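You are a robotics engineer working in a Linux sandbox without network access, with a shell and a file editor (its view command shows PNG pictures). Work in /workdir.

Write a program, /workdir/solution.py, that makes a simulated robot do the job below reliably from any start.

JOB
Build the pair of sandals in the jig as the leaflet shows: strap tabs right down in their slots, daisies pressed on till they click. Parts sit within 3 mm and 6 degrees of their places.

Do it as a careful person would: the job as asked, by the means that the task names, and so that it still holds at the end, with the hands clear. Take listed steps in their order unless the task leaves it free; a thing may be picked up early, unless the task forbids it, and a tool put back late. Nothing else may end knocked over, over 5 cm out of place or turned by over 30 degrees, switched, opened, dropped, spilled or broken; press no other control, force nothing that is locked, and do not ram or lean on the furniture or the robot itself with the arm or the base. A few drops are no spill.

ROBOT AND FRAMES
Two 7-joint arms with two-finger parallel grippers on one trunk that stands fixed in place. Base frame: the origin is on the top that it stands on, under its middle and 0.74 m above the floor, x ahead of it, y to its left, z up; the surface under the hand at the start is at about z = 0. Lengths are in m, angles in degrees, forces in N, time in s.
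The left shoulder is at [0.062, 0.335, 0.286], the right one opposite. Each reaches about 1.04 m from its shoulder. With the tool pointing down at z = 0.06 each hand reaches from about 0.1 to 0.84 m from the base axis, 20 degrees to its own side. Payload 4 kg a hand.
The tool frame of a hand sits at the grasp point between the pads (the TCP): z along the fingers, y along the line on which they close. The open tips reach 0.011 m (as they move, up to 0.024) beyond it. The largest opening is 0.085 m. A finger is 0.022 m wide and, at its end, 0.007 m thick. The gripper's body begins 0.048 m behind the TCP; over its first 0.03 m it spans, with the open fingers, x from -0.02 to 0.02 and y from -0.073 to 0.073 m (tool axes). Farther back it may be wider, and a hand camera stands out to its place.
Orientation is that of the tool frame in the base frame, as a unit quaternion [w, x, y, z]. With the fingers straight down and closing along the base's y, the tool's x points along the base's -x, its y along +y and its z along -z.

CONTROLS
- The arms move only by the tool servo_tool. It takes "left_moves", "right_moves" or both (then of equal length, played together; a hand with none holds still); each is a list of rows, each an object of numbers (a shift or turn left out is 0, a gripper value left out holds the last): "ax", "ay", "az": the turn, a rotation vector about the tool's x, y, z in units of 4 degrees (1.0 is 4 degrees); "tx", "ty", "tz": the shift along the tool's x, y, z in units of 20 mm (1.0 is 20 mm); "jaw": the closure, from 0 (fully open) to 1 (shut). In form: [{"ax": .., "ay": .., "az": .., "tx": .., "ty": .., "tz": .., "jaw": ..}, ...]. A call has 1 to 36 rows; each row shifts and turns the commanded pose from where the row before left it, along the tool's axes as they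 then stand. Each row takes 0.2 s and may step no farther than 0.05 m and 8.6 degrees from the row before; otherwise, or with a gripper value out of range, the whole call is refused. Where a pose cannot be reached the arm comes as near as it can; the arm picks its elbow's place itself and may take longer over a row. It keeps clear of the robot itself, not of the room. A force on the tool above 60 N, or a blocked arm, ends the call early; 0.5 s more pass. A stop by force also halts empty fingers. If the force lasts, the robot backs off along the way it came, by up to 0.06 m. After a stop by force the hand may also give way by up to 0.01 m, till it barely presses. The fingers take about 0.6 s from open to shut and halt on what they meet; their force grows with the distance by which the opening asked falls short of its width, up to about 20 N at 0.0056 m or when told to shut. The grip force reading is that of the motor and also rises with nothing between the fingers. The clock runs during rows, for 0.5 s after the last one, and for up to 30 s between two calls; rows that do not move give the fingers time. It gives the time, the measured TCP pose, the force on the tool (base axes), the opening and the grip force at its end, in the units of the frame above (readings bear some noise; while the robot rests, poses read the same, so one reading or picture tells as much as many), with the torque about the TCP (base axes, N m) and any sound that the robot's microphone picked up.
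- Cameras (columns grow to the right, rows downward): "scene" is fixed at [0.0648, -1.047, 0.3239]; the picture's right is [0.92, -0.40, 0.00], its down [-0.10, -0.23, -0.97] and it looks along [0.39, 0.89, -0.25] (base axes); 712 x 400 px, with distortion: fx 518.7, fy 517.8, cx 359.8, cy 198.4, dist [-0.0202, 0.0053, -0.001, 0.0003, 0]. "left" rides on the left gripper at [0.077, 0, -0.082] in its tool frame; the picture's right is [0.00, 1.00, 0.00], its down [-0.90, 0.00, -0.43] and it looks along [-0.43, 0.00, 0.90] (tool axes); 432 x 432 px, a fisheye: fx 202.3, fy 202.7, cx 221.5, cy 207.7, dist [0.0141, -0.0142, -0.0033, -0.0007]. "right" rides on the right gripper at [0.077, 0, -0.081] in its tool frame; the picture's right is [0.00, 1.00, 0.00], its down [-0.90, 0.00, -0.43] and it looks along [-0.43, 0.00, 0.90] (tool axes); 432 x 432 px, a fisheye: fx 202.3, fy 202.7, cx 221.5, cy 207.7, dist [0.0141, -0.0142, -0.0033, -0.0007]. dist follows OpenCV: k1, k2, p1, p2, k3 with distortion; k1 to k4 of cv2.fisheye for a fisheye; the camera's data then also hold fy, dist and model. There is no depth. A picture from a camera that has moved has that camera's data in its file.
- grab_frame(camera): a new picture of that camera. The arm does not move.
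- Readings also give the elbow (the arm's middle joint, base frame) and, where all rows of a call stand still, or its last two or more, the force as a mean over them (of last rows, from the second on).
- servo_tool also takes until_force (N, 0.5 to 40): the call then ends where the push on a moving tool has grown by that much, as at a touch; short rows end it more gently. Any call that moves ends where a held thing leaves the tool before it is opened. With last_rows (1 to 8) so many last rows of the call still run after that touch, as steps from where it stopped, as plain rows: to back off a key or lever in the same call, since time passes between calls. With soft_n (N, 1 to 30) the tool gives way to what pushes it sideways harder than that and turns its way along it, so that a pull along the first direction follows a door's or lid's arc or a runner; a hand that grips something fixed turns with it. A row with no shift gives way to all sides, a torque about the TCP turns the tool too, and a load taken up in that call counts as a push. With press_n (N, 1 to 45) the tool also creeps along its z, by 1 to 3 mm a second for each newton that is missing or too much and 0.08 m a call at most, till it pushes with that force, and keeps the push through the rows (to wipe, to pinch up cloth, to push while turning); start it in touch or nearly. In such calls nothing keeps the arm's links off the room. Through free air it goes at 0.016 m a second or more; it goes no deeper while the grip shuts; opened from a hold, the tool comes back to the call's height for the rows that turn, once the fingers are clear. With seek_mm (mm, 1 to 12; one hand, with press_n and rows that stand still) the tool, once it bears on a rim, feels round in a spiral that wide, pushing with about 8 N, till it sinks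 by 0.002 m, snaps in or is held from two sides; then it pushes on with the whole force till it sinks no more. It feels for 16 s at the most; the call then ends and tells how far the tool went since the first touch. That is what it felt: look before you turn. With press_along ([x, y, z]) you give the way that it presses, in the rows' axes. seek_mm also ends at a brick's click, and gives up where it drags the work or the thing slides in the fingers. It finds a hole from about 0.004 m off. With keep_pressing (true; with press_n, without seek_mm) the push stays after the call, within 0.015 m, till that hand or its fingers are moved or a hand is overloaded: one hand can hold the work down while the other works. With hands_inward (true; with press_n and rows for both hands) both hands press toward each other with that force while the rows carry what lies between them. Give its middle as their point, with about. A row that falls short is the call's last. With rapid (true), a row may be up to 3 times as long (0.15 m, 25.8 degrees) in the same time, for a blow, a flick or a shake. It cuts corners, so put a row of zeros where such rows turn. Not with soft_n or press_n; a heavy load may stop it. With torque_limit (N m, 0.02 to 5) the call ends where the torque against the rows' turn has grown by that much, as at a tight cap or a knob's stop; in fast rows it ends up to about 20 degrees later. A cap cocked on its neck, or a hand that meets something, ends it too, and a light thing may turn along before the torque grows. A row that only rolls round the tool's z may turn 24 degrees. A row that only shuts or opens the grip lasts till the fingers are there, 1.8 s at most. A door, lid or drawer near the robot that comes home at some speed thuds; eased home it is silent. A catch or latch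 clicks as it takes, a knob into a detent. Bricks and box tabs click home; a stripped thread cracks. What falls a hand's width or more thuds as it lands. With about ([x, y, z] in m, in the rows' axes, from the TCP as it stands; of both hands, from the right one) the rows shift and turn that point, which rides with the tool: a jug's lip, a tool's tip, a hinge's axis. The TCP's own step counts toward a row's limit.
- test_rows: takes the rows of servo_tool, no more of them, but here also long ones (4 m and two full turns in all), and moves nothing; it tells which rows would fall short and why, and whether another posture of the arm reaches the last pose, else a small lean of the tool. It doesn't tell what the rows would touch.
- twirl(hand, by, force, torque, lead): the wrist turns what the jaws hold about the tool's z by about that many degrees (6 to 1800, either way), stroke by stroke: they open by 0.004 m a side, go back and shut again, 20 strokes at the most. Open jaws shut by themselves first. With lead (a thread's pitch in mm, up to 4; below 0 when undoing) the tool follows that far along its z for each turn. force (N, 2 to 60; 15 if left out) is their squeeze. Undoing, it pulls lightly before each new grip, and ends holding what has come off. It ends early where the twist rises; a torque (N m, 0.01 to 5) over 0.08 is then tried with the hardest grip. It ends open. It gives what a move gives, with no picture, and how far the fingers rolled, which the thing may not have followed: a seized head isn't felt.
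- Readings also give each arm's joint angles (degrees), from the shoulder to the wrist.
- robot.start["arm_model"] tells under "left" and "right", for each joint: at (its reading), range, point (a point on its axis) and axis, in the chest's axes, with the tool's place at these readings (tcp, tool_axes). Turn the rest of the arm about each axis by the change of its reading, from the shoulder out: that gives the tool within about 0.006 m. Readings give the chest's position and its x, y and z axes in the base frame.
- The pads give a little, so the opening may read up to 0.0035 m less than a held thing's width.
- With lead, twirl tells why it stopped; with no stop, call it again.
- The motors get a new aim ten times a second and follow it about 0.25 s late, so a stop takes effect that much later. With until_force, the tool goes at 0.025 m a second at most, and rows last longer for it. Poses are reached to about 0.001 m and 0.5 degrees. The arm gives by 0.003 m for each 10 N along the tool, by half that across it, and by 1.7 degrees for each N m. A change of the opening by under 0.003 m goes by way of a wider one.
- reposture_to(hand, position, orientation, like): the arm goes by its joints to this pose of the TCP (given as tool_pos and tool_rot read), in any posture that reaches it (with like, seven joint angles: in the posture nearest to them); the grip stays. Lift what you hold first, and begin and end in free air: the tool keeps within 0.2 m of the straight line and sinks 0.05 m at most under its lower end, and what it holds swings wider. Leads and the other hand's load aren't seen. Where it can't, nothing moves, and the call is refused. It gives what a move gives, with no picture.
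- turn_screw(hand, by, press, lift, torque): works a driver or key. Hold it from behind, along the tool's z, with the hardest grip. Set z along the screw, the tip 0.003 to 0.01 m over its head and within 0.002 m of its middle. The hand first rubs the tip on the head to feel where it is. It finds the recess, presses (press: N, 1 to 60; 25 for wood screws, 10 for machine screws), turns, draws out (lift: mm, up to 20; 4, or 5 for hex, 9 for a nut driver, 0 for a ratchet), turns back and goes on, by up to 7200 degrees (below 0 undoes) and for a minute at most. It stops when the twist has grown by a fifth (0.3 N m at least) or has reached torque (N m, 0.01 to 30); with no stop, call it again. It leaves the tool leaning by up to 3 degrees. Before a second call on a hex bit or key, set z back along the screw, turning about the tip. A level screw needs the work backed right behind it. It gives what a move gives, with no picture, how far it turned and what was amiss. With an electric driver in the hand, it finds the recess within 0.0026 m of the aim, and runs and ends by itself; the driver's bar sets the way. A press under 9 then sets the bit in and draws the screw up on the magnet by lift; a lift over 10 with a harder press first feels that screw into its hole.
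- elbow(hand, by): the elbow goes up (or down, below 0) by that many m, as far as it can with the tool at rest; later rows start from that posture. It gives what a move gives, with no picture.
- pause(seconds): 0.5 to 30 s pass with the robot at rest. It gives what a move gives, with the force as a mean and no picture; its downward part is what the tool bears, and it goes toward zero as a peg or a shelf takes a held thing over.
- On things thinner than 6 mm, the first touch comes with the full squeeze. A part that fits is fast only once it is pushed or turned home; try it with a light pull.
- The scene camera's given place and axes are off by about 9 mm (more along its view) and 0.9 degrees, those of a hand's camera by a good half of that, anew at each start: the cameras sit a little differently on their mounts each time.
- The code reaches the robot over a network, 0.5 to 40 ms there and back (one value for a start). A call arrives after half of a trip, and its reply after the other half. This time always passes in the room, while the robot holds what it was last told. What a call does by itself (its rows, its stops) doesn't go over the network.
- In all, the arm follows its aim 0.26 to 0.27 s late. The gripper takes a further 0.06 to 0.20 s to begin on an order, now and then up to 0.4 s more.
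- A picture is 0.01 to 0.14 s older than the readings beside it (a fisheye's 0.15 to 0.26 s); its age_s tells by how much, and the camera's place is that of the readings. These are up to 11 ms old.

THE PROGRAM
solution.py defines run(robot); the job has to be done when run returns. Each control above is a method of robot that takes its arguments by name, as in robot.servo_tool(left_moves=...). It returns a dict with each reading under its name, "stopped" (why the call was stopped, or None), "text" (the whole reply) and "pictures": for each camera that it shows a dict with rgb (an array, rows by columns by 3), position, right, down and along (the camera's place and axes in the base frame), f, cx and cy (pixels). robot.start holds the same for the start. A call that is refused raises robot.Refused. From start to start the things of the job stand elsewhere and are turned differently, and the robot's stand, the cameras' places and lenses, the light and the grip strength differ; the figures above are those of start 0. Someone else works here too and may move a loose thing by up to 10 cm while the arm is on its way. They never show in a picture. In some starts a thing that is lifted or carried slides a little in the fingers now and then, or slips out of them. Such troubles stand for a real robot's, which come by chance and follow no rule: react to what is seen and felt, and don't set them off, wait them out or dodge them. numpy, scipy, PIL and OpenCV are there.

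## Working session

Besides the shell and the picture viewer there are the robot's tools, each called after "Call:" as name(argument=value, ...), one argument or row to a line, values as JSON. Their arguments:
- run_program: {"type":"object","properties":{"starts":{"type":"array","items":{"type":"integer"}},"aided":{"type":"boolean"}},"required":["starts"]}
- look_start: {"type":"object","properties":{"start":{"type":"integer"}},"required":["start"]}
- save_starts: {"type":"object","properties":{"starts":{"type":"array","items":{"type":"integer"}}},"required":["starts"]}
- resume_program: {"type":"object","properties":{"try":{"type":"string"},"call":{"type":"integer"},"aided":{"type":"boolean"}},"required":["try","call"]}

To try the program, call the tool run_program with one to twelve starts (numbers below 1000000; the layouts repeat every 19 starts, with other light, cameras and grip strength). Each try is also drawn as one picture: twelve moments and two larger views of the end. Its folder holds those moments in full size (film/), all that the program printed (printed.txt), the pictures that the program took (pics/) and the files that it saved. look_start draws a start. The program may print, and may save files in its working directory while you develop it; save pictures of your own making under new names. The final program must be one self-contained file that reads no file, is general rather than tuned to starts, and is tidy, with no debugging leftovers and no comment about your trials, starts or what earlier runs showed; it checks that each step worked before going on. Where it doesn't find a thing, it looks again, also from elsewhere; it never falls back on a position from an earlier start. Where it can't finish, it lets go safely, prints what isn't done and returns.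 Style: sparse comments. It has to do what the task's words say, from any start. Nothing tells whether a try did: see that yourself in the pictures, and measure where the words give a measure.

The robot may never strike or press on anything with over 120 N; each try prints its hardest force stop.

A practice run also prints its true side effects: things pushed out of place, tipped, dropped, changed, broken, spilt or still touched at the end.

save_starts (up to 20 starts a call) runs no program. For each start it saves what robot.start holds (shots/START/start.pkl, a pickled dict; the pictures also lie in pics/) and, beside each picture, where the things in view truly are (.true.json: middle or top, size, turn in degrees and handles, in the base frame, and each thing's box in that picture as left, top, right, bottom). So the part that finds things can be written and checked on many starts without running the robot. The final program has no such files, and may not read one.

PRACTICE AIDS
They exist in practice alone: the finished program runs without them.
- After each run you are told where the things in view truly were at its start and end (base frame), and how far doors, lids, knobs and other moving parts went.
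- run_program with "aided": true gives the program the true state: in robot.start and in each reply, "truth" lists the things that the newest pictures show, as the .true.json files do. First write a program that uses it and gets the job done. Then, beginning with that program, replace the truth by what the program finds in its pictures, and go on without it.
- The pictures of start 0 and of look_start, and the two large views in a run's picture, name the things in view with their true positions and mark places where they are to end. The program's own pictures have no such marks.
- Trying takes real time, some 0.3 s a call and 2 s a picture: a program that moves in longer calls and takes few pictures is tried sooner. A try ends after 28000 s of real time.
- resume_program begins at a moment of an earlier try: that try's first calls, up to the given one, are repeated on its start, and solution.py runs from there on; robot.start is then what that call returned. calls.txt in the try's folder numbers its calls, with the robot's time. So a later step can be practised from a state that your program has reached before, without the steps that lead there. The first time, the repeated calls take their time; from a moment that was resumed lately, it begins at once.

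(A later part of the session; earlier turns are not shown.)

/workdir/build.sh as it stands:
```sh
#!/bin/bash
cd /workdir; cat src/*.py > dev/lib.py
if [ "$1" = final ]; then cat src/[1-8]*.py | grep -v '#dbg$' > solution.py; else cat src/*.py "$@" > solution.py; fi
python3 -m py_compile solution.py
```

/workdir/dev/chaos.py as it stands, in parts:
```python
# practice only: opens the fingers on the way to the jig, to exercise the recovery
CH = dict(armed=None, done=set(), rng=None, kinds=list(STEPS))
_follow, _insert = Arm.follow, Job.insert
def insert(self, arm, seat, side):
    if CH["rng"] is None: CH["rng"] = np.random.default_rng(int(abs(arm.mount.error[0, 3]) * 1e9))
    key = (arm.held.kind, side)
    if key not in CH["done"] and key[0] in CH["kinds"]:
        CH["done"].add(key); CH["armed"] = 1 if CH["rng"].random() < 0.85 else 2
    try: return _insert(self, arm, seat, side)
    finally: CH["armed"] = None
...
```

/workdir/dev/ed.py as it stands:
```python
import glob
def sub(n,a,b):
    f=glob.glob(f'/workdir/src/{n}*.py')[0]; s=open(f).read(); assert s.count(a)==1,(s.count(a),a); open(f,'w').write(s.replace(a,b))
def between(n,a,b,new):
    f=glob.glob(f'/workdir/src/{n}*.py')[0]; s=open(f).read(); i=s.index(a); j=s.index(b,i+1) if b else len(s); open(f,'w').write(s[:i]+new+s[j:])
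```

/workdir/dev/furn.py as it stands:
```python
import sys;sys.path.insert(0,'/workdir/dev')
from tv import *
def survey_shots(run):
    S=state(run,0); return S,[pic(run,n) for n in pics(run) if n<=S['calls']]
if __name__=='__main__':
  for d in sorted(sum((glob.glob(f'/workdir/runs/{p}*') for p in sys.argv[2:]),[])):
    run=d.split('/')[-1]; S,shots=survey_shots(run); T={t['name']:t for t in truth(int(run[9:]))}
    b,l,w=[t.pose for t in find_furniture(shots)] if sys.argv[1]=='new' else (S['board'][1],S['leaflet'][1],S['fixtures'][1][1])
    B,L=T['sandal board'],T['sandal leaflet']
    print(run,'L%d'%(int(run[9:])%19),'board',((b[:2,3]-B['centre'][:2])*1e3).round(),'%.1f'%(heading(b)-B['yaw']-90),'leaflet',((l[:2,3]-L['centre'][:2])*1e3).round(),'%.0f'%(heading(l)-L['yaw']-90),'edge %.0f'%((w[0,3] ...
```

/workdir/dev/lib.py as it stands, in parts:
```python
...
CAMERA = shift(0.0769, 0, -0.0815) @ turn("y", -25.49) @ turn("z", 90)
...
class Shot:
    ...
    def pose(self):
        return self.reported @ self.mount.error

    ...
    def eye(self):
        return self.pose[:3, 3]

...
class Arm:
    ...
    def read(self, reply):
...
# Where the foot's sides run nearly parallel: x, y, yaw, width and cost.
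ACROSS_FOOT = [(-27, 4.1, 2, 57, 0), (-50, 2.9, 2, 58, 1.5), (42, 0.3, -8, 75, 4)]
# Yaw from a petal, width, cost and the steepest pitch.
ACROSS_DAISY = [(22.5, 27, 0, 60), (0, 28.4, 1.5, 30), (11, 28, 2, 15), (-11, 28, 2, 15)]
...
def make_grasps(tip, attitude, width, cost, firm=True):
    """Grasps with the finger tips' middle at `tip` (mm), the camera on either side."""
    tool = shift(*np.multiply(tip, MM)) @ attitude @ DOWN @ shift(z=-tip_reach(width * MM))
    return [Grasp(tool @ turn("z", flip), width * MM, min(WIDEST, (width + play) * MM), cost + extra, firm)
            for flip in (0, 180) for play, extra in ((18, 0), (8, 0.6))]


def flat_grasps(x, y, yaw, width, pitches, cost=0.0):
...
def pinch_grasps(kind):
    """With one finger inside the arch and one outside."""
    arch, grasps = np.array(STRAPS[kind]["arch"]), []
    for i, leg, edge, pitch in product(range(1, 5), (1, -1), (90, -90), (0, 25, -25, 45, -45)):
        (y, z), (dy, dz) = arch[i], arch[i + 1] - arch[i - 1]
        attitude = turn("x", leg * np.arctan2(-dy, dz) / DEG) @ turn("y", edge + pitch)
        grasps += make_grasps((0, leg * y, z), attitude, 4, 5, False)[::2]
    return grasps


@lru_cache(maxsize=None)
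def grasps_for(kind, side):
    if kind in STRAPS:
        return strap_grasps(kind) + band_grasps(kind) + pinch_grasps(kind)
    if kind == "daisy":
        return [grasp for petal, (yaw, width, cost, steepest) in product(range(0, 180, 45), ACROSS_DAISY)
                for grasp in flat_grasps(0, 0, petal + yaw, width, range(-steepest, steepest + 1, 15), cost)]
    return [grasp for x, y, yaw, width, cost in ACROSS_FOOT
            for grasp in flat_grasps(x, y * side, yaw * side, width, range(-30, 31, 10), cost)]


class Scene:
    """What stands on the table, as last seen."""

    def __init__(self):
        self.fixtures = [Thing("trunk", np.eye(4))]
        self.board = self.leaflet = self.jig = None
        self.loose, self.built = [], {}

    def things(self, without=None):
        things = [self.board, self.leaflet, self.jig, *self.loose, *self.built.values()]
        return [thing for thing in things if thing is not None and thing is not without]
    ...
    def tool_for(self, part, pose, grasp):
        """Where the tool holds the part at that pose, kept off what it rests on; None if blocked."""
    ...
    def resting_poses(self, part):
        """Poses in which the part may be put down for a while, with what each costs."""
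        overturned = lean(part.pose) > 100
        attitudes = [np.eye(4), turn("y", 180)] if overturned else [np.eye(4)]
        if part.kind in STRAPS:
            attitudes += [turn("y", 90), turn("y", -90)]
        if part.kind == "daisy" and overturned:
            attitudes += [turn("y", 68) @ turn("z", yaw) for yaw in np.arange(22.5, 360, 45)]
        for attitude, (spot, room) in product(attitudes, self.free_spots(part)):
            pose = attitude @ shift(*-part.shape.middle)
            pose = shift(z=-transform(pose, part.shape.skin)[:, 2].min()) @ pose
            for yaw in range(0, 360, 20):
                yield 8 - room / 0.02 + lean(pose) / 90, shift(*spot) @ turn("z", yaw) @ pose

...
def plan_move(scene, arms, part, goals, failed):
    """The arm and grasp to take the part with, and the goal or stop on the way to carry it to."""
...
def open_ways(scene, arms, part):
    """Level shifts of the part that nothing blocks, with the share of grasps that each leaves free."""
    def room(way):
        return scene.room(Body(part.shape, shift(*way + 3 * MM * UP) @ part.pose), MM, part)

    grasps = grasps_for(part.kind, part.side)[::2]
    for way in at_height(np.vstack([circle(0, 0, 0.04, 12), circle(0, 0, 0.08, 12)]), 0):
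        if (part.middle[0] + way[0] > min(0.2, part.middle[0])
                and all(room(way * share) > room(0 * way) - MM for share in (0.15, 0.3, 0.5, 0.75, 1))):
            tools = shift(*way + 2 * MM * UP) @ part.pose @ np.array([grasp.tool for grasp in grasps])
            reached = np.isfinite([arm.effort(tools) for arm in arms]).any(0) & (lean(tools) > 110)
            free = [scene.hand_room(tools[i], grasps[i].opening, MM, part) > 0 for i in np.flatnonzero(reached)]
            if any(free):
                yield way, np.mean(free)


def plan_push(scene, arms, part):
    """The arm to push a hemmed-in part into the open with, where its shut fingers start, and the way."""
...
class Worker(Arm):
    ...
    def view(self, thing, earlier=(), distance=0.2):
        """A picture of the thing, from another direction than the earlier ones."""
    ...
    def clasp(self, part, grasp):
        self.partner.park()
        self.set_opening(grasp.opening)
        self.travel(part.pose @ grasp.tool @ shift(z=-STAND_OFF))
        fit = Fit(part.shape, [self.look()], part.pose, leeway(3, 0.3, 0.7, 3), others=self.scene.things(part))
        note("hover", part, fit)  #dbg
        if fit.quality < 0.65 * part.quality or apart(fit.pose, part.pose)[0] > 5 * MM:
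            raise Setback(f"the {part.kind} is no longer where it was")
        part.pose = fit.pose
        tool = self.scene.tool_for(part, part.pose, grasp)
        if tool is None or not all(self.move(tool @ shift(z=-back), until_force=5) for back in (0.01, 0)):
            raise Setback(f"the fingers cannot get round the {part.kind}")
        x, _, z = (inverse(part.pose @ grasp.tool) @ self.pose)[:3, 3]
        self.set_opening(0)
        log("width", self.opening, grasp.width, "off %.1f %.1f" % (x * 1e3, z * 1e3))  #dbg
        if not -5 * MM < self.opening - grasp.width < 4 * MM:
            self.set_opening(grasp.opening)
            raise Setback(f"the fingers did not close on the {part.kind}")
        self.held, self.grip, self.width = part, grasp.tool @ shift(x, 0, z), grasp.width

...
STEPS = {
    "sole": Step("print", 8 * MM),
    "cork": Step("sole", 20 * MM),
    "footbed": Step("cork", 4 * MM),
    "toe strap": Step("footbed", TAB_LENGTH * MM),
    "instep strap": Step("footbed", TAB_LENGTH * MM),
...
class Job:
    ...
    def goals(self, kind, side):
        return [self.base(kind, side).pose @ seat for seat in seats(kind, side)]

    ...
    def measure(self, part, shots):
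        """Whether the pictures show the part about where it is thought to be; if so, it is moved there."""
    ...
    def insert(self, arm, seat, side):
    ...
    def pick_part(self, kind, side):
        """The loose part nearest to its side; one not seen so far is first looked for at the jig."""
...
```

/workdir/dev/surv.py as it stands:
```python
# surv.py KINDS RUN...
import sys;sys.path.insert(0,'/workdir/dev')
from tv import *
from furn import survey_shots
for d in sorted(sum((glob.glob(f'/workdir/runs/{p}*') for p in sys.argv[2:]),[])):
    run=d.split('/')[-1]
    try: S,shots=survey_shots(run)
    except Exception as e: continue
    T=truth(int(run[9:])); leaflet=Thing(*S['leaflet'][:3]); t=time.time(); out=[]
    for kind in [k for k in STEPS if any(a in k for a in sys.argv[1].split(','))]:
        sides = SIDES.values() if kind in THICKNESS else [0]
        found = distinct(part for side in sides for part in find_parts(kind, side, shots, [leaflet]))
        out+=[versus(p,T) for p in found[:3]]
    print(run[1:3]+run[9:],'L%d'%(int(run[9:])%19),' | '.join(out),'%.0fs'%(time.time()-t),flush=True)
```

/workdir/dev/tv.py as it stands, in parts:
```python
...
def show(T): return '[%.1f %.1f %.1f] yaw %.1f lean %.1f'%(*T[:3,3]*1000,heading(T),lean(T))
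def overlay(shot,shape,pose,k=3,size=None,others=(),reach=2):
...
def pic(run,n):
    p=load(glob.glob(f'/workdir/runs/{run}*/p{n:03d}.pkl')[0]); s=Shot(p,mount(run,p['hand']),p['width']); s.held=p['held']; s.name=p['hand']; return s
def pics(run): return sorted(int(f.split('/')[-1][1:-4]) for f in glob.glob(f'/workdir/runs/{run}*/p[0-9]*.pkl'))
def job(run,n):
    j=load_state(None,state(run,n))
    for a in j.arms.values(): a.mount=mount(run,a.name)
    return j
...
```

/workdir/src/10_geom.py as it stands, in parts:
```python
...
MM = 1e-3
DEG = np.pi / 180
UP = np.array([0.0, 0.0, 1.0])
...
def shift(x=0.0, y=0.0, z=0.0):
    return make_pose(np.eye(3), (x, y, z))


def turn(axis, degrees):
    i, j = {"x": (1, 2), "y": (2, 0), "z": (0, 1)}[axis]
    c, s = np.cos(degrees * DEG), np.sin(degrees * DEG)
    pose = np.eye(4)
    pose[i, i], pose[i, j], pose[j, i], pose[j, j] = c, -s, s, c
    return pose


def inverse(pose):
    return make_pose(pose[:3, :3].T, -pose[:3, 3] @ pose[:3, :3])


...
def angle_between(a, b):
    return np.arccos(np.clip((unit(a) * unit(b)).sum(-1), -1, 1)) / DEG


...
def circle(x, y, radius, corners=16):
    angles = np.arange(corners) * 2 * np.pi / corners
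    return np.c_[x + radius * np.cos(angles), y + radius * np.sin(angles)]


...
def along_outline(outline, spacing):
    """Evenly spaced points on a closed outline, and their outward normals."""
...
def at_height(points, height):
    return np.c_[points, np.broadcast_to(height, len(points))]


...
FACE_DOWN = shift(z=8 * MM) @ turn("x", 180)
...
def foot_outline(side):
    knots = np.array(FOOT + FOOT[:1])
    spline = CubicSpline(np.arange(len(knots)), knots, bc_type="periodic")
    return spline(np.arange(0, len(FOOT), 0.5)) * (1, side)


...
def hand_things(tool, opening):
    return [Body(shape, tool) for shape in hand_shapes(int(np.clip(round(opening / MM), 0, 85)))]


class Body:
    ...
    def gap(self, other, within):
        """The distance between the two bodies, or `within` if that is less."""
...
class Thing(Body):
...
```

```bash
cd /workdir && cat > /tmp/e.py <<'E'
import sys;sys.path.insert(0,'/workdir/dev')
from ed import *
sub('50','''        grasps += make_grasps((0, leg * y, z), attitude, 4, 5, False)[::2]
    return grasps
''','''        grasps += make_grasps((0, leg * y, z), attitude, 4, 5, False)[::2]
    strap = Thing(kind, np.eye(4))
    return [grasp for grasp in grasps
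            if all(strap.gap(body, 3 * MM) > 2.5 * MM for body in hand_things(grasp.tool, grasp.opening))]


def daisy_grasps():
    """From either face, with that face in the camera's view."""
    grasps = [grasp for petal, (yaw, width, cost, steepest) in product(range(0, 180, 45), ACROSS_DAISY)
              for grasp in flat_grasps(0, 0, petal + yaw, width, range(-steepest, steepest + 1, 15), cost)
              if angle_between((grasp.tool @ CAMERA)[:3, 3], UP) < 60]
    return grasps + [grasp._replace(tool=FACE_DOWN @ grasp.tool, firm=False) for grasp in grasps]
''')
between('50','''        return [grasp for petal, (yaw''','''    return [grasp for x, y, yaw''','''        return daisy_grasps()
''')
sub('50','''            attitudes += [turn("y", 68) @ turn("z", yaw) for yaw in np.arange(22.5, 360, 45)]''',
'''            attitudes += [turn("y", tilt) @ turn("z", 22.5 + yaw)
                          for tilt, yaw in product((70, 90), range(0, 360, 45))]''')
sub('60','''        part.pose = fit.pose
        tool = self.scene.tool_for(part, part.pose, grasp)
        if tool is None or not all(''','''        tool = fit.pose @ inverse(part.pose) @ self.scene.tool_for(part, part.pose, grasp)
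        part.pose = fit.pose
        if not all(''')
E
python3 /tmp/e.py && ./build.sh && ./E 025_start117 1121 1160 | cut -c1-170; ./E 025_start128 929 960| cut -c1-170; grep -n "footbed" runs/025_start127/log.txt | cut -c1-170 | head -60
```

```text
1121  1971 DROP daisy [452.1 -179.9 112.6] yaw 142.3 lean 0.2
1123  1973 SETBACK the daisy slipped out of the fingers
1130  1980 locate daisy [453.9 -181.5 10.0] yaw 142.2 lean 0.0 q 0.00
1130  1980 sightings [('[483.3 -197.6 19.7] yaw 145.1 lean 178.4', '0.79'), ('[329.0 214.9 68.6] yaw 17.1 lean 172.3', '0.38'), ('[559.6 -99.4 63.0] y
1136  1995 locate daisy [483.2 -197.7 19.7] yaw -34.1 lean 176.7 q 0.84
1136  1995 SETBACK the hands cannot get at the daisy
1143  2002 locate daisy [483.2 -197.2 19.7] yaw -56.3 lean 177.1 q 0.81
1143  2002 SETBACK the hands cannot get at the daisy
1150  2009 locate daisy [483.0 -197.3 19.2] yaw -95.1 lean 177.6 q 0.83
1150  2009 SETBACK the hands cannot get at the daisy
1157  2017 locate daisy [482.7 -197.4 19.6] yaw 173.8 lean 175.5 q 0.85
1157  2017 SETBACK the hands cannot get at the daisy
 929  1496 DROP daisy [381.3 -216.7 113.7] yaw 133.9 lean 0.2
 931  1498 SETBACK the daisy slipped out of the fingers
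 938  1504 locate daisy [381.2 -216.7 10.0] yaw 133.9 lean 0.0 q 0.00
 938  1504 sightings [('[489.6 -239.0 19.0] yaw 29.9 lean 178.7', '0.84')]
 944  1523 locate daisy [489.6 -239.5 20.2] yaw 165.1 lean 176.4 q 0.92
 944  1523 SETBACK the hands cannot get at the daisy
 955  1542 locate daisy [489.7 -239.8 19.8] yaw 165.8 lean 175.4 q 0.89
 955  1542 SETBACK the hands cannot get at the daisy
30:  46    84 survey footbed [(-1, '[344.5 -449.3 9.5] yaw 0.1 lean 0.8', '0.94'), (1, '[346.4 315.1 7.3] yaw 97.3 lean 4.1', '0.87'), (-1, '[342.0 292.1 3.8] yaw 90.2 le
296: 342   626 ===== footbed 1
300: 350   634 locate footbed [345.8 315.6 6.7] yaw 97.4 lean 4.2 d [-0.5  0.6 -0.5 -0.1  0.3  0.1] q 0.94
304: 354   638 hover footbed [345.7 315.6 6.8] yaw 97.4 lean 3.8 d [-0.2 -0.   0.1  0.3  0.2 -0. ] q 0.95
312: 361   649 DROP footbed [324.5 -110.1 73.1] yaw 88.9 lean 0.5
315: 363   652 SETBACK the footbed slipped out of the fingers
319: 370   658 locate footbed [317.4 -110.1 12.1] yaw 94.1 lean 3.3 d [-7.  -0.3  2.1 -2.7  1.1  5.2] q 0.06
323: 376   692 locate footbed [307.3 -111.6 46.2] yaw 79.8 lean 20.3 d [-1.9  2.9 -8.9  8.4  1.3 -1. ] q 0.59
328: 382   704 hover footbed [309.4 -111.0 46.3] yaw 79.6 lean 20.4 d [ 2.1  0.6  0.1 -0.4 -0.2 -0.3] q 0.50
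334: 386   712 SETBACK the fingers did not close on the footbed
339: 395   725 locate footbed [311.6 -105.3 49.2] yaw 85.1 lean 13.8 d [ 2.2  5.7  2.9 -6.3  5.9  4.6] q 0.25
343: 401   758 locate footbed [312.6 -107.5 44.3] yaw 92.9 lean 25.6 d [ 2.7  0.6 -6.6  3.1 -9.7 -0.3] q 0.92
344: 401   758 SETBACK the hands cannot get at the footbed
355: 415   779 locate footbed [345.9 -122.6 42.1] yaw 88.7 lean 33.0 d [-0.3  4.3 -2.3  6.5 -6.6 -2.7] q 0.07
363: 430   854 locate footbed [306.8 -117.1 42.2] yaw 75.4 lean 25.2 d [-0.2 -0.2  0.5 -0.4 -0.3  0.1] q 0.90
364: 430   854 SETBACK the hands cannot get at the footbed
375: 444   873 locate footbed [323.4 -155.8 41.8] yaw 76.3 lean 11.3 d [-4.8 -4.3 -0.5  2.6 14.5  1.6] q 0.12
379: 450   907 locate footbed [315.3 -146.7 44.7] yaw 73.3 lean 20.3 d [  4.3  -0.8  -8.1  -6.8 -17.   -3. ] q 0.77
380: 450   907 SETBACK the hands cannot get at the footbed
391: 464   926 locate footbed [311.9 -181.9 44.9] yaw 72.1 lean 17.1 d [-3.7  4.4  0.2  6.1  5.2 -0.1] q 0.25
395: 470   959 locate footbed [306.5 -178.9 43.6] yaw 75.4 lean 14.9 d [  5.   -0.1 -11.2   2.6 -16.2   2.2] q 0.68
399: 474   964 hover footbed [307.1 -179.3 43.3] yaw 75.3 lean 14.4 d [ 0.6 -0.3 -0.3 -0.6  0.3 -0.1] q 0.49
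405: 478   974 SETBACK the fingers did not close on the footbed
409: 485   980 locate footbed [308.6 -177.8 45.7] yaw 77.2 lean 19.7 d [ 1.5  1.5  2.4  3.4 -4.2  2.1] q 0.24
413: 491  1013 locate footbed [294.9 -174.0 48.8] yaw 88.0 lean 6.5 d [ 0.1  2.5 -0.6 -1.5 -2.5  0.4] q 0.39
417: 499  1025 locate footbed [366.6 -399.0 56.7] yaw 18.6 lean 14.1 d [ 3.1  1.8  5.5  2.1 -3.8  6. ] q 0.16
429: 520  1085 locate footbed [301.3 -173.1 37.4] yaw 86.7 lean 23.9 d [-0.6 -0.1  0.6  0.3  0.4  0. ] q 0.91
430: 520  1085 SETBACK the hands cannot get at the footbed
441: 534  1104 locate footbed [317.4 -208.5 37.2] yaw 89.2 lean 13.0 d [-3.1  0.9 -0.2 -1.2 10.8  2.5] q 0.07
446: 542  1145 locate footbed [310.2 -444.5 9.8] yaw -164.9 lean 16.3 d [  0.2  -8.2  -9.4 -19.7   2.2  -4.4] q 0.07
450: 550  1155 locate footbed [298.0 -204.3 44.3] yaw 82.1 lean 8.1 d [-0.9  4.1 -8.4  9.6 -3.9 -3. ] q 0.60
455: 556  1167 hover footbed [299.4 -203.8 44.3] yaw 81.8 lean 8.1 d [ 1.3  0.5  0.  -0.  -0.1 -0.3] q 0.45
461: 560  1177 SETBACK the fingers did not close on the footbed
466: 569  1189 locate footbed [297.6 -202.5 43.5] yaw 85.2 lean 9.7 d [-1.7  1.3 -0.8  1.   6.8  3.9] q 0.21
470: 575  1223 locate footbed [299.0 -205.8 38.5] yaw 95.5 lean 14.9 d [  3.    0.3  -5.5  -0.6 -14.   -1.3] q 0.63
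474: 579  1227 hover footbed [299.1 -205.8 38.4] yaw 95.7 lean 15.0 d [ 0.1 -0.  -0.1  0.4 -0.1  0.2] q 0.67
480: 583  1234 SETBACK the fingers did not close on the footbed
484: 590  1240 locate footbed [299.6 -205.2 41.3] yaw 96.5 lean 9.6 d [ 0.5  0.6  2.9 -0.1  5.7  1. ] q 0.11
488: 596  1274 locate footbed [294.0 -213.5 37.6] yaw 75.6 lean 14.9 d [  2.3  -0.1  -4.6  -3.6 -10.1  -1.2] q 0.93
489: 596  1274 SETBACK the hands cannot get at the footbed
```

```bash
cd /workdir && cat > dev/case.py <<'E'
import sys;sys.path.insert(0,'/workdir/dev')
from tv import *
def case(run,n,kind,side,p,yaw,face=np.eye(4)):
    j=job(run,n); part=j.pick_part(kind,side); shots=[pic(run,v) for v in pics(run) if v<=n][-2:] if 0 else [pic(run,v) for v in [v for v in pics(run) if v<=n][-2:]]
    part.pose=shift(*np.array(p)*MM)@turn('z',yaw)@face
    t=time.time(); print(j.measure(part,shots),'%.0fs'%(time.time()-t))
    return j,part,shots
def tryplan(j,part,side):
    t=time.time()
    try: arm,g,pose=plan_move(j.scene,[j.arms[-1],j.arms[1]],part,j.goals(part.kind,side),[]); print('   ->',show(pose),'%.0fs'%(time.time()-t)); return pose
    except Setback as e: print('   ->',e,'%.0fs'%(time.time()-t))
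E
cat > /tmp/t.py <<'E'
import sys;sys.path.insert(0,'/workdir/dev')
from case import *
print(len(grasps_for('daisy',0)))
for a in (('025_start117',1136,'daisy',-1,(483,-197,12),0),('025_start128',944,'daisy',-1,(489.6,-239.5,12),0)):
    j,part,shots=case(*a)
    for i in range(3):
        p=tryplan(j,part,-1)
        if p is None or p[2,3]>.06: break
        part.pose=p
ims=[]
for n,p,yaw in ((376,(307,-111.6,46),80),(401,(312.6,-107.5,44),93),(430,(306.8,-117,42),75),(450,(315,-146.7,44.7),73),(520,(301,-173,37.4),87),(596,(294,-213.5,37.6),75.6)):
    j,part,shots=case('025_start127',n,'footbed',1,p,yaw); tryplan(j,part,1); print(part.pose[2,:3])
    ims.append(overlay(shots[0],part.shape,part.pose,2,(480,480)))
cv2.imwrite('/workdir/v/a.png',np.vstack([np.hstack(ims[:3]),np.hstack(ims[3:])]))
E
python3 /tmp/t.py
```

```text
512
locate daisy [483.2 -197.7 19.6] yaw -29.3 lean 176.9 d [   0.2   -0.7    7.6 -175.9    9.2   -1.2] q 0.85
True 6s
plan r177/48(3.1) r90/45(2.8) r90/45(2.1) r0/45(3.0) 464
   -> [375.2 -395.5 22.6] yaw -32.5 lean 90.0 23s
plan r90/45(2.1) r0/45(3.0) 7
   -> [381.1 -116.7 85.9] yaw -179.5 lean 0.0 1s
locate daisy [489.6 -239.5 20.2] yaw 162.5 lean 176.2 d [ -0.   -0.    8.2 178.   12.    5.9] q 0.92
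True 6s
plan r176/46(3.3) r90/45(3.2) r90/45(2.1) r0/45(3.5) 360
   -> [375.6 -496.0 22.6] yaw -32.5 lean 90.0 19s
plan r90/45(2.1) r0/45(3.5) 5
   -> [380.0 -217.2 85.9] yaw 179.3 lean 0.0 1s
locate footbed [310.1 -112.0 43.5] yaw 78.8 lean 28.6 d [  3.1  -0.4  -2.5   1.7 -28.4  -1.1] q 0.91
True 3s
   -> the hands cannot get at the footbed 1s
[ 0.12 -0.47  0.88]
locate footbed [312.6 -107.5 44.3] yaw 92.9 lean 25.6 d [ -0.   -0.    0.3   1.3 -25.4  -0.1] q 0.92
True 0s
   -> the hands cannot get at the footbed 1s
[ 0.   -0.43  0.9 ]
locate footbed [306.8 -117.1 42.2] yaw 75.4 lean 25.2 d [  0.   -0.1   0.2   0.8 -25.1   0.4] q 0.89
True 0s
   -> the hands cannot get at the footbed 1s
[ 0.12 -0.41  0.9 ]
locate footbed [315.4 -146.8 44.6] yaw 73.3 lean 20.6 d [  0.4  -0.1  -0.1   1.9 -20.4   0.3] q 0.91
True 0s
   -> the hands cannot get at the footbed 1s
[ 0.13 -0.33  0.94]
locate footbed [301.3 -173.1 37.4] yaw 86.7 lean 23.9 d [  0.3  -0.1  -0.    2.6 -23.6  -0.3] q 0.91
True 3s
   -> the hands cannot get at the footbed 1s
[ 0.07 -0.4   0.91]
locate footbed [294.0 -213.5 37.6] yaw 75.6 lean 14.9 d [ -0.   -0.    0.    1.6 -14.7   0. ] q 0.93
True 0s
   -> the hands cannot get at the footbed 1s
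[ 0.09 -0.24  0.97]
```

View /workdir/v/a.png

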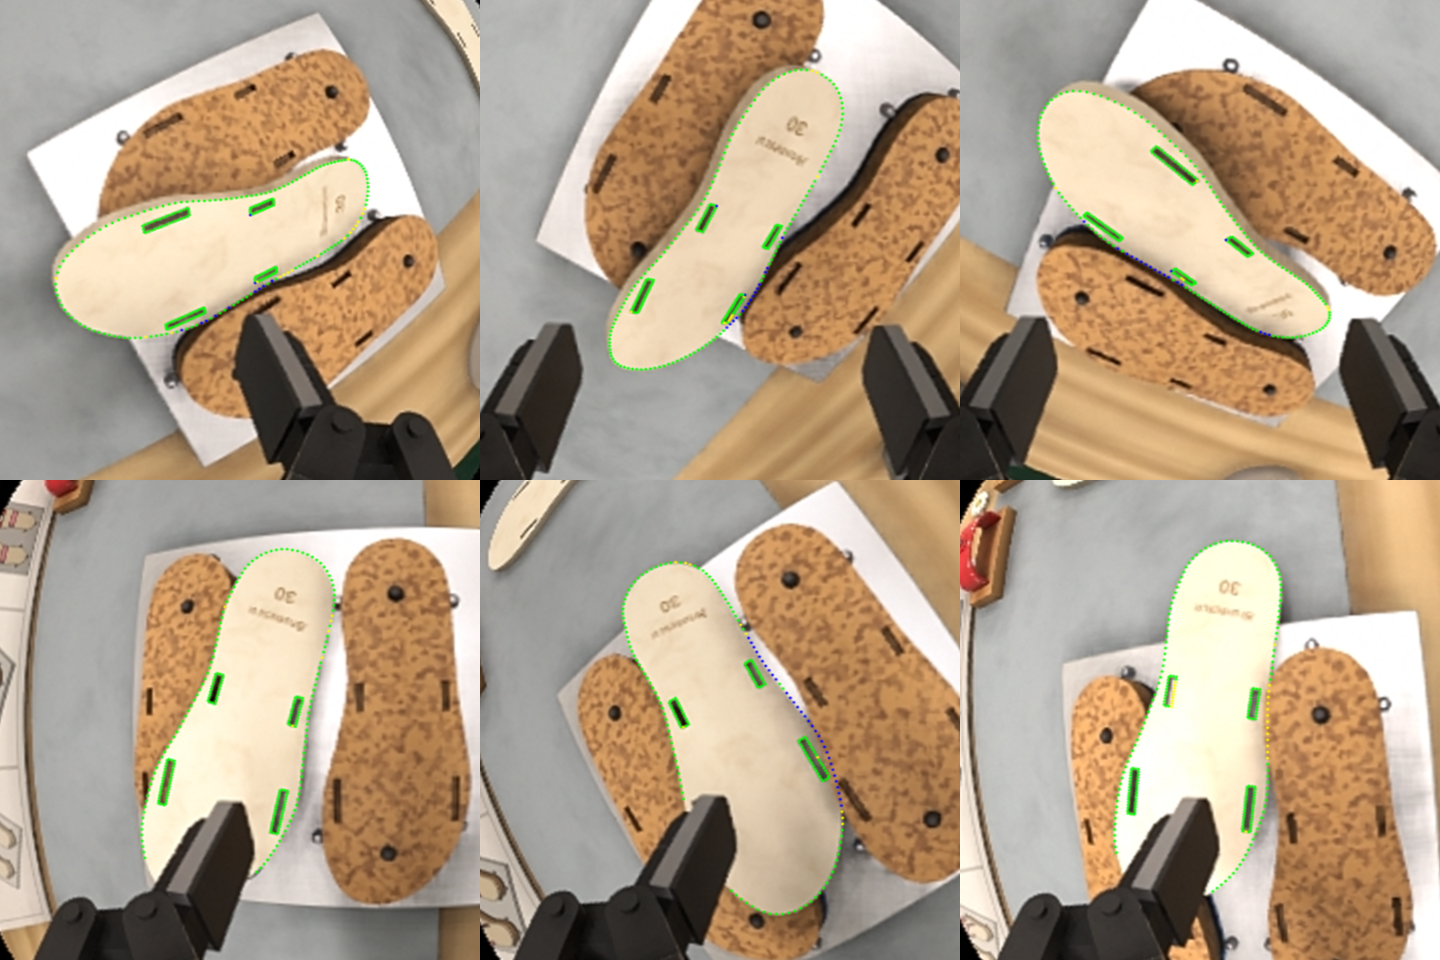

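```bash
cd /workdir && cat > /tmp/t.py <<'E'
import sys;sys.path.insert(0,'/workdir/dev')
from case import *
P=along_outline(foot_outline(1),0.5)[0]
ST=[]
for x in (-70,-62,-50,-27,-8,10,26,42,56,64):
    best=[]
    for yaw in range(-24,12,2):
        Q=(P-(x,0))@turn('z',yaw)[:2,:2]; Q=Q[abs(Q[:,0])<11]; a,b=Q[Q[:,1]>0],Q[Q[:,1]<0]
        sa,sb=np.polyfit(*a.T,1)[0],np.polyfit(*b.T,1)[0]
        best.append((abs(sa+sb),yaw,np.ptp(Q[:,1]),(Q[:,1].max()+Q[:,1].min())/2,np.arctan(sa)/DEG))
    b=min(best); print(x,np.round(b[1:],1)); ST.append((x,b[3],b[1],b[2]))
C=[]
lib.note=lambda *a:None
for n,p,yaw in ((376,(307,-111.6,46),80),(401,(312.6,-107.5,44),93),(430,(306.8,-117,42),75),(450,(315,-146.7,44.7),73),(520,(301,-173,37.4),87),(596,(294,-213.5,37.6),75.6)):
    j,part,shots=case('025_start127',n,'footbed',1,p,yaw); out=[]
    for (x,y,yaw,w),roll in product(ST,(0,8,-8,16,-16,25,-25)):
        att=turn('z',yaw)@turn('x',roll); 
        for z in (1.3,):
          tip=np.array([x,y,z-abs(np.sin(roll*DEG))*w/2])
          for g in make_grasps(tip,att,w*np.cos(roll*DEG)+8*abs(np.sin(roll*DEG)),0)[:2]:
            if j.scene.tool_for(part,part.pose,g) is not None: out.append((x,roll)); break
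    print(out)
E
python3 /tmp/t.py
```

```text
-70 [ 0.  56.7  2.6  8.4]
-62 [ 0.  57.6  2.7  4.8]
-50 [ 4.  57.3  2.9 -1.2]
-27 [ 2.  56.3  4.1 -0.4]
-8 [-2.  62.5  4.4  9.6]
10 [-4.  69.8  3.9 11.9]
26 [-10.   73.8   2.7   8.5]
42 [-14.   73.7  -0.4  -1.5]
56 [-14.   73.3  -3.8  -8.6]
64 [-18.   72.1  -6.7 -14.4]
True 3s
[(56, 0), (56, 8), (56, 16), (64, 0), (64, 8), (64, 16)]
True 0s
[(-70, 8), (-62, 8), (64, 0), (64, 8), (64, 16)]
True 0s
[(56, 0), (56, 8), (56, 16), (64, 0), (64, 8), (64, -8), (64, 16)]
True 0s
[(56, 0), (56, 8), (56, -8), (56, 16), (64, 0), (64, 8), (64, -8), (64, 16)]
True 3s
[]
True 0s
[(-70, 0), (-70, 8), (-70, 16), (-70, 25), (-62, 0), (-62, 8), (-62, 16), (-62, 25), (-50, 16)]
```

```bash
cd /workdir && cat > /tmp/e.py <<'E'
import sys;sys.path.insert(0,'/workdir/dev')
from ed import *
sub('50','''ACROSS_FOOT = [(-27, 4.1, 2, 57, 0), (-50, 2.9, 2, 58, 1.5), (42, 0.3, -8, 75, 4)]
''','''ACROSS_FOOT = [(-27, 4.1, 2, 57, 0), (-50, 2.9, 2, 58, 1.5), (42, 0, -11, 74.5, 4),
               (-66, 2.6, 0, 57.5, 5), (58, -4.5, -14, 73.5, 6)]
''')
between('50','''    return [grasp for x, y, yaw, width, cost in ACROSS_FOOT''','''

class Scene''','''    return layer_grasps(side)
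''')
sub('50','''def daisy_grasps():''','''def layer_grasps(side):
    """Across the foot; for one that lies aslant, also with one finger deeper than the other."""
    grasps = []
    for (x, y, yaw, width, cost), roll in product(ACROSS_FOOT, (0, 12, -12)):
        hinge = shift(x * MM, (y * side + np.sign(roll) * width / 2) * MM) @ turn("z", yaw * side)
        rolled = hinge @ turn("x", roll) @ inverse(hinge)
        for grasp in flat_grasps(x, y * side, yaw * side, width, range(-30, 31, 10), cost + abs(roll) / 4):
            grasps.append(grasp._replace(tool=rolled @ grasp.tool, firm=abs(x) <= 50 and not roll))
    return grasps


def daisy_grasps():''')
sub('50','''    for way in at_height(np.vstack([circle(0, 0, 0.04, 12), circle(0, 0, 0.08, 12)]), 0):
''','''    ways = at_height(np.vstack([circle(0, 0, 0.04, 12), circle(0, 0, 0.08, 12)]), 0)
    for way in ways @ scene.jig.pose[:3, :3].T:
''')
E
python3 /tmp/e.py && ./build.sh && cat >> dev/case.py <<'E'
def trypush(j,part):
    t=time.time()
    try: arm,tool,way=plan_push(j.scene,[j.arms[-1],j.arms[1]],part); print('   push',arm.name,show(tool),way*1e3,'%.0fs'%(time.time()-t)); return way
    except Setback as e: print('   ->',e,'%.0fs'%(time.time()-t))
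E
cat > /tmp/t.py <<'E'
import sys;sys.path.insert(0,'/workdir/dev')
from case import *
lib.note=lambda *a:None
for n,p,yaw in ((376,(307,-111.6,46),80),(401,(312.6,-107.5,44),93),(430,(306.8,-117,42),75),(450,(315,-146.7,44.7),73),(520,(301,-173,37.4),87),(596,(294,-213.5,37.6),75.6)):
    j,part,shots=case('025_start127',n,'footbed',1,p,yaw)
    if tryplan(j,part,1) is None: trypush(j,part)
E
python3 /tmp/t.py; ./E 025_start114 150 330 | cut -c1-200 | head -40; ./E 025_start126 1057 1100 | cut -c1-200
```

```text
True 2s
plan r29/29(3.0) r0/0(3.2) r0/10(0.7) r0/10(0.6) 159
   -> [333.3 120.0 9.2] yaw 0.0 lean 0.0 1s
True 0s
   -> the hands cannot get at the footbed 6s
   push right [268.9 -20.6 67.2] yaw 0.0 lean 180.0 [ 34.22 -20.71   0.  ] 4s
True 0s
plan r25/25(3.0) r0/0(3.2) r0/10(0.7) r0/10(0.6) 166
   -> [333.3 120.0 9.2] yaw 0.0 lean 0.0 1s
True 0s
plan r21/25(4.2) r0/30(3.6) 86
   -> [239.4 -144.8 45.2] yaw 88.6 lean 0.0 1s
True 2s
   -> the hands cannot get at the footbed 2s
   push right [288.2 -63.8 74.7] yaw 0.0 lean 180.0 [ 38.56 -70.09   0.  ] 1s
True 0s
plan r15/28(4.9) r0/30(4.0) r0/10(0.7) r0/10(0.6) 182
   -> [333.3 120.0 9.2] yaw 0.0 lean 0.0 1s
 150   275 grip [-0.1 -0.  -0.   0.1  0.  -0. ] q 0.81
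 150   275 base print [288.6 -164.9 21.2] yaw 0.1 lean 0.0 q 0.96
 154   278 grip [ 0.1  0.   0.1  0.  -0.1 -0. ] q 0.94
 156   282    at [ 0.2  0.1 -0.5  0.2  0.  -0.2] [-1.2  1.2  3.9]
 157   283    at [ 0.2  0.  -0.5  0.4 -0.2 -0.1] [-2.4  3.4 11.9]
 168   295 seated rise 1.2 sole [288.5 -163.6 20.1] yaw -0.1 lean 0.1 q 0.89
 168   295 ===== cork 1
 174   301 locate cork [292.9 74.7 8.8] yaw 0.5 lean 0.5 q 0.87
 174   301 plan l0/0(0.0) l0/0(0.0) 2
 178   304 hover cork [293.3 75.3 8.8] yaw 0.2 lean 0.5 q 0.87
 181   310 width 0.0567 0.057 off 0.8 -1.5
 183   312 grip [ 0.1 -0.3 -0.4  0.1  0.3 -0.1] q 0.72
 185   313 DROP cork [287.7 69.0 53.5] yaw 0.2 lean 0.3
 187   316 SETBACK the cork slipped out of the fingers
 194   322 locate cork [288.5 69.6 9.4] yaw 1.0 lean 0.8 q 0.87
 194   322 plan r1/1(0.6) r0/0(0.5) 2
 200   332 hover cork [289.3 68.3 9.2] yaw 1.0 lean 0.7 q 0.84
 203   339 width 0.0573 0.057 off 0.4 -1.0
 205   340 grip [-0.1 -0.2 -0.   0.3 -0.2 -0.2] q 0.72
 208   343 grip [ 0.  -0.  -0.1  0.   0.1  0. ] q 0.76
 208   343 base sole [288.1 -54.6 21.2] yaw 0.0 lean 0.0 q 0.88
 212   346 grip [-0.   0.   0.  -0.1 -0.1 -0. ] q 0.79
 214   351    at [-0.3 -0.5  0.6 -0.1 -0.3 -0. ] [-1.3  0.1  5.5]
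 215   353    at [-0.2 -0.4  0.5  0.  -0.5 -0.2] [-0.9 -0.6 12.7]
 224   362 seated rise 0.1 cork [288.6 -54.0 29.2] yaw 0.4 lean 0.1 q 0.87
 224   362 ===== cork -1
 230   369 locate cork [303.2 -553.4 9.0] yaw -9.1 lean 0.3 q 0.89
 230   369 plan r0/0(0.0) r0/0(0.7) 2
 234   374 hover cork [303.0 -553.9 9.0] yaw -9.3 lean 0.2 q 0.89
 237   380 width 0.0571 0.057 off 0.3 1.0
 239   382 grip [ 0.2  0.3 -0.1  1.  -0.1  0.3] q 0.72
 241   387 DROP cork [307.0 -79.4 97.4] yaw -0.4 lean 0.2
 243   390 SETBACK the cork slipped out of the fingers
 250   396 locate cork [311.1 -79.2 9.8] yaw 0.2 lean 4.6 q 0.05
 250   396 sightings [('[301.4 -94.9 29.2] yaw 1.8 lean 5.3', '0.32')]
 256   431 locate cork [302.3 -92.3 33.5] yaw 1.5 lean 15.3 q 0.32
 265   440 sightings [('[301.4 -94.6 24.6] yaw 3.2 lean 6.4', '0.32'), ('[268.4 -54.5 27.6] yaw -170.7 lean 3.4', '0.30')]
 271   474 locate cork [301.6 -93.9 27.4] yaw 2.6 lean 8.2 q 0.29
 277   480 locate cork [268.5 -54.6 28.5] yaw -170.9 lean 3.2 q 0.27
 299   509 sightings [('[32.4 157.8 46.4] yaw 80.4 lean 6.2', '0.29')]
1057  1916 DROP daisy [184.6 -124.5 113.1] yaw -1.4 lean 0.3
1059  1918 SETBACK the daisy slipped out of the fingers
1068  1935 locate daisy [184.7 -124.4 10.0] yaw -1.4 lean 0.0 q 0.00
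1068  1935 sightings [('[421.2 -32.1 87.1] yaw -96.5 lean 177.6', '0.26'), ('[182.5 -472.1 36.4] yaw -59.9 lean 176.9', '0.25')]
1074  1949 locate daisy [418.1 -34.0 87.4] yaw -119.2 lean 177.7 q 0.02
1080  1958 locate daisy [192.1 -474.6 35.9] yaw -55.4 lean 173.2 q 0.02
1089  1972 sightings [('[517.6 98.8 50.0] yaw 25.8 lean 7.3', '0.73'), ('[500.9 78.0 84.3] yaw -129.2 lean 169.1', '0.52'), ('[219.6 -837.2 20.5] yaw 
1097  1994 locate daisy [513.9 97.8 50.6] yaw 36.8 lean 7.2 q 0.07
```

```bash
cd /workdir && python3 - <<'E'
s=open('dev/chaos.py').read()
s=s.replace('CH = dict(armed=None, done=set(), rng=None, kinds=list(STEPS))','CH = dict(armed=None, left={}, rng=None, lost=0, kinds={"sole": 0.3, "cork": 0.5, "footbed": 0.5, "toe strap": 0.4, "instep strap": 0.4, "daisy": 2.5})')
s=s.replace('''    if key not in CH["done"] and key[0] in CH["kinds"]:
        CH["done"].add(key); CH''','''    if CH["left"].setdefault(key, int(CH["kinds"].get(key[0], 0) + CH["rng"].random())):
        CH["left"][key] -= 1; CH''')
s+='''_locate = Job.locate
def locate(self, part, side):
    try: return _locate(self, part, side)
    except Setback as e:
        CH["lost"] += 1
        if CH["lost"] == 3: raise self.arms[1].robot.Refused(str(e))
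        raise
Job.locate = locate
'''
open('dev/chaos.py','w').write(s)
E
./build.sh dev/chaos.py
```

```text
(no output)
```

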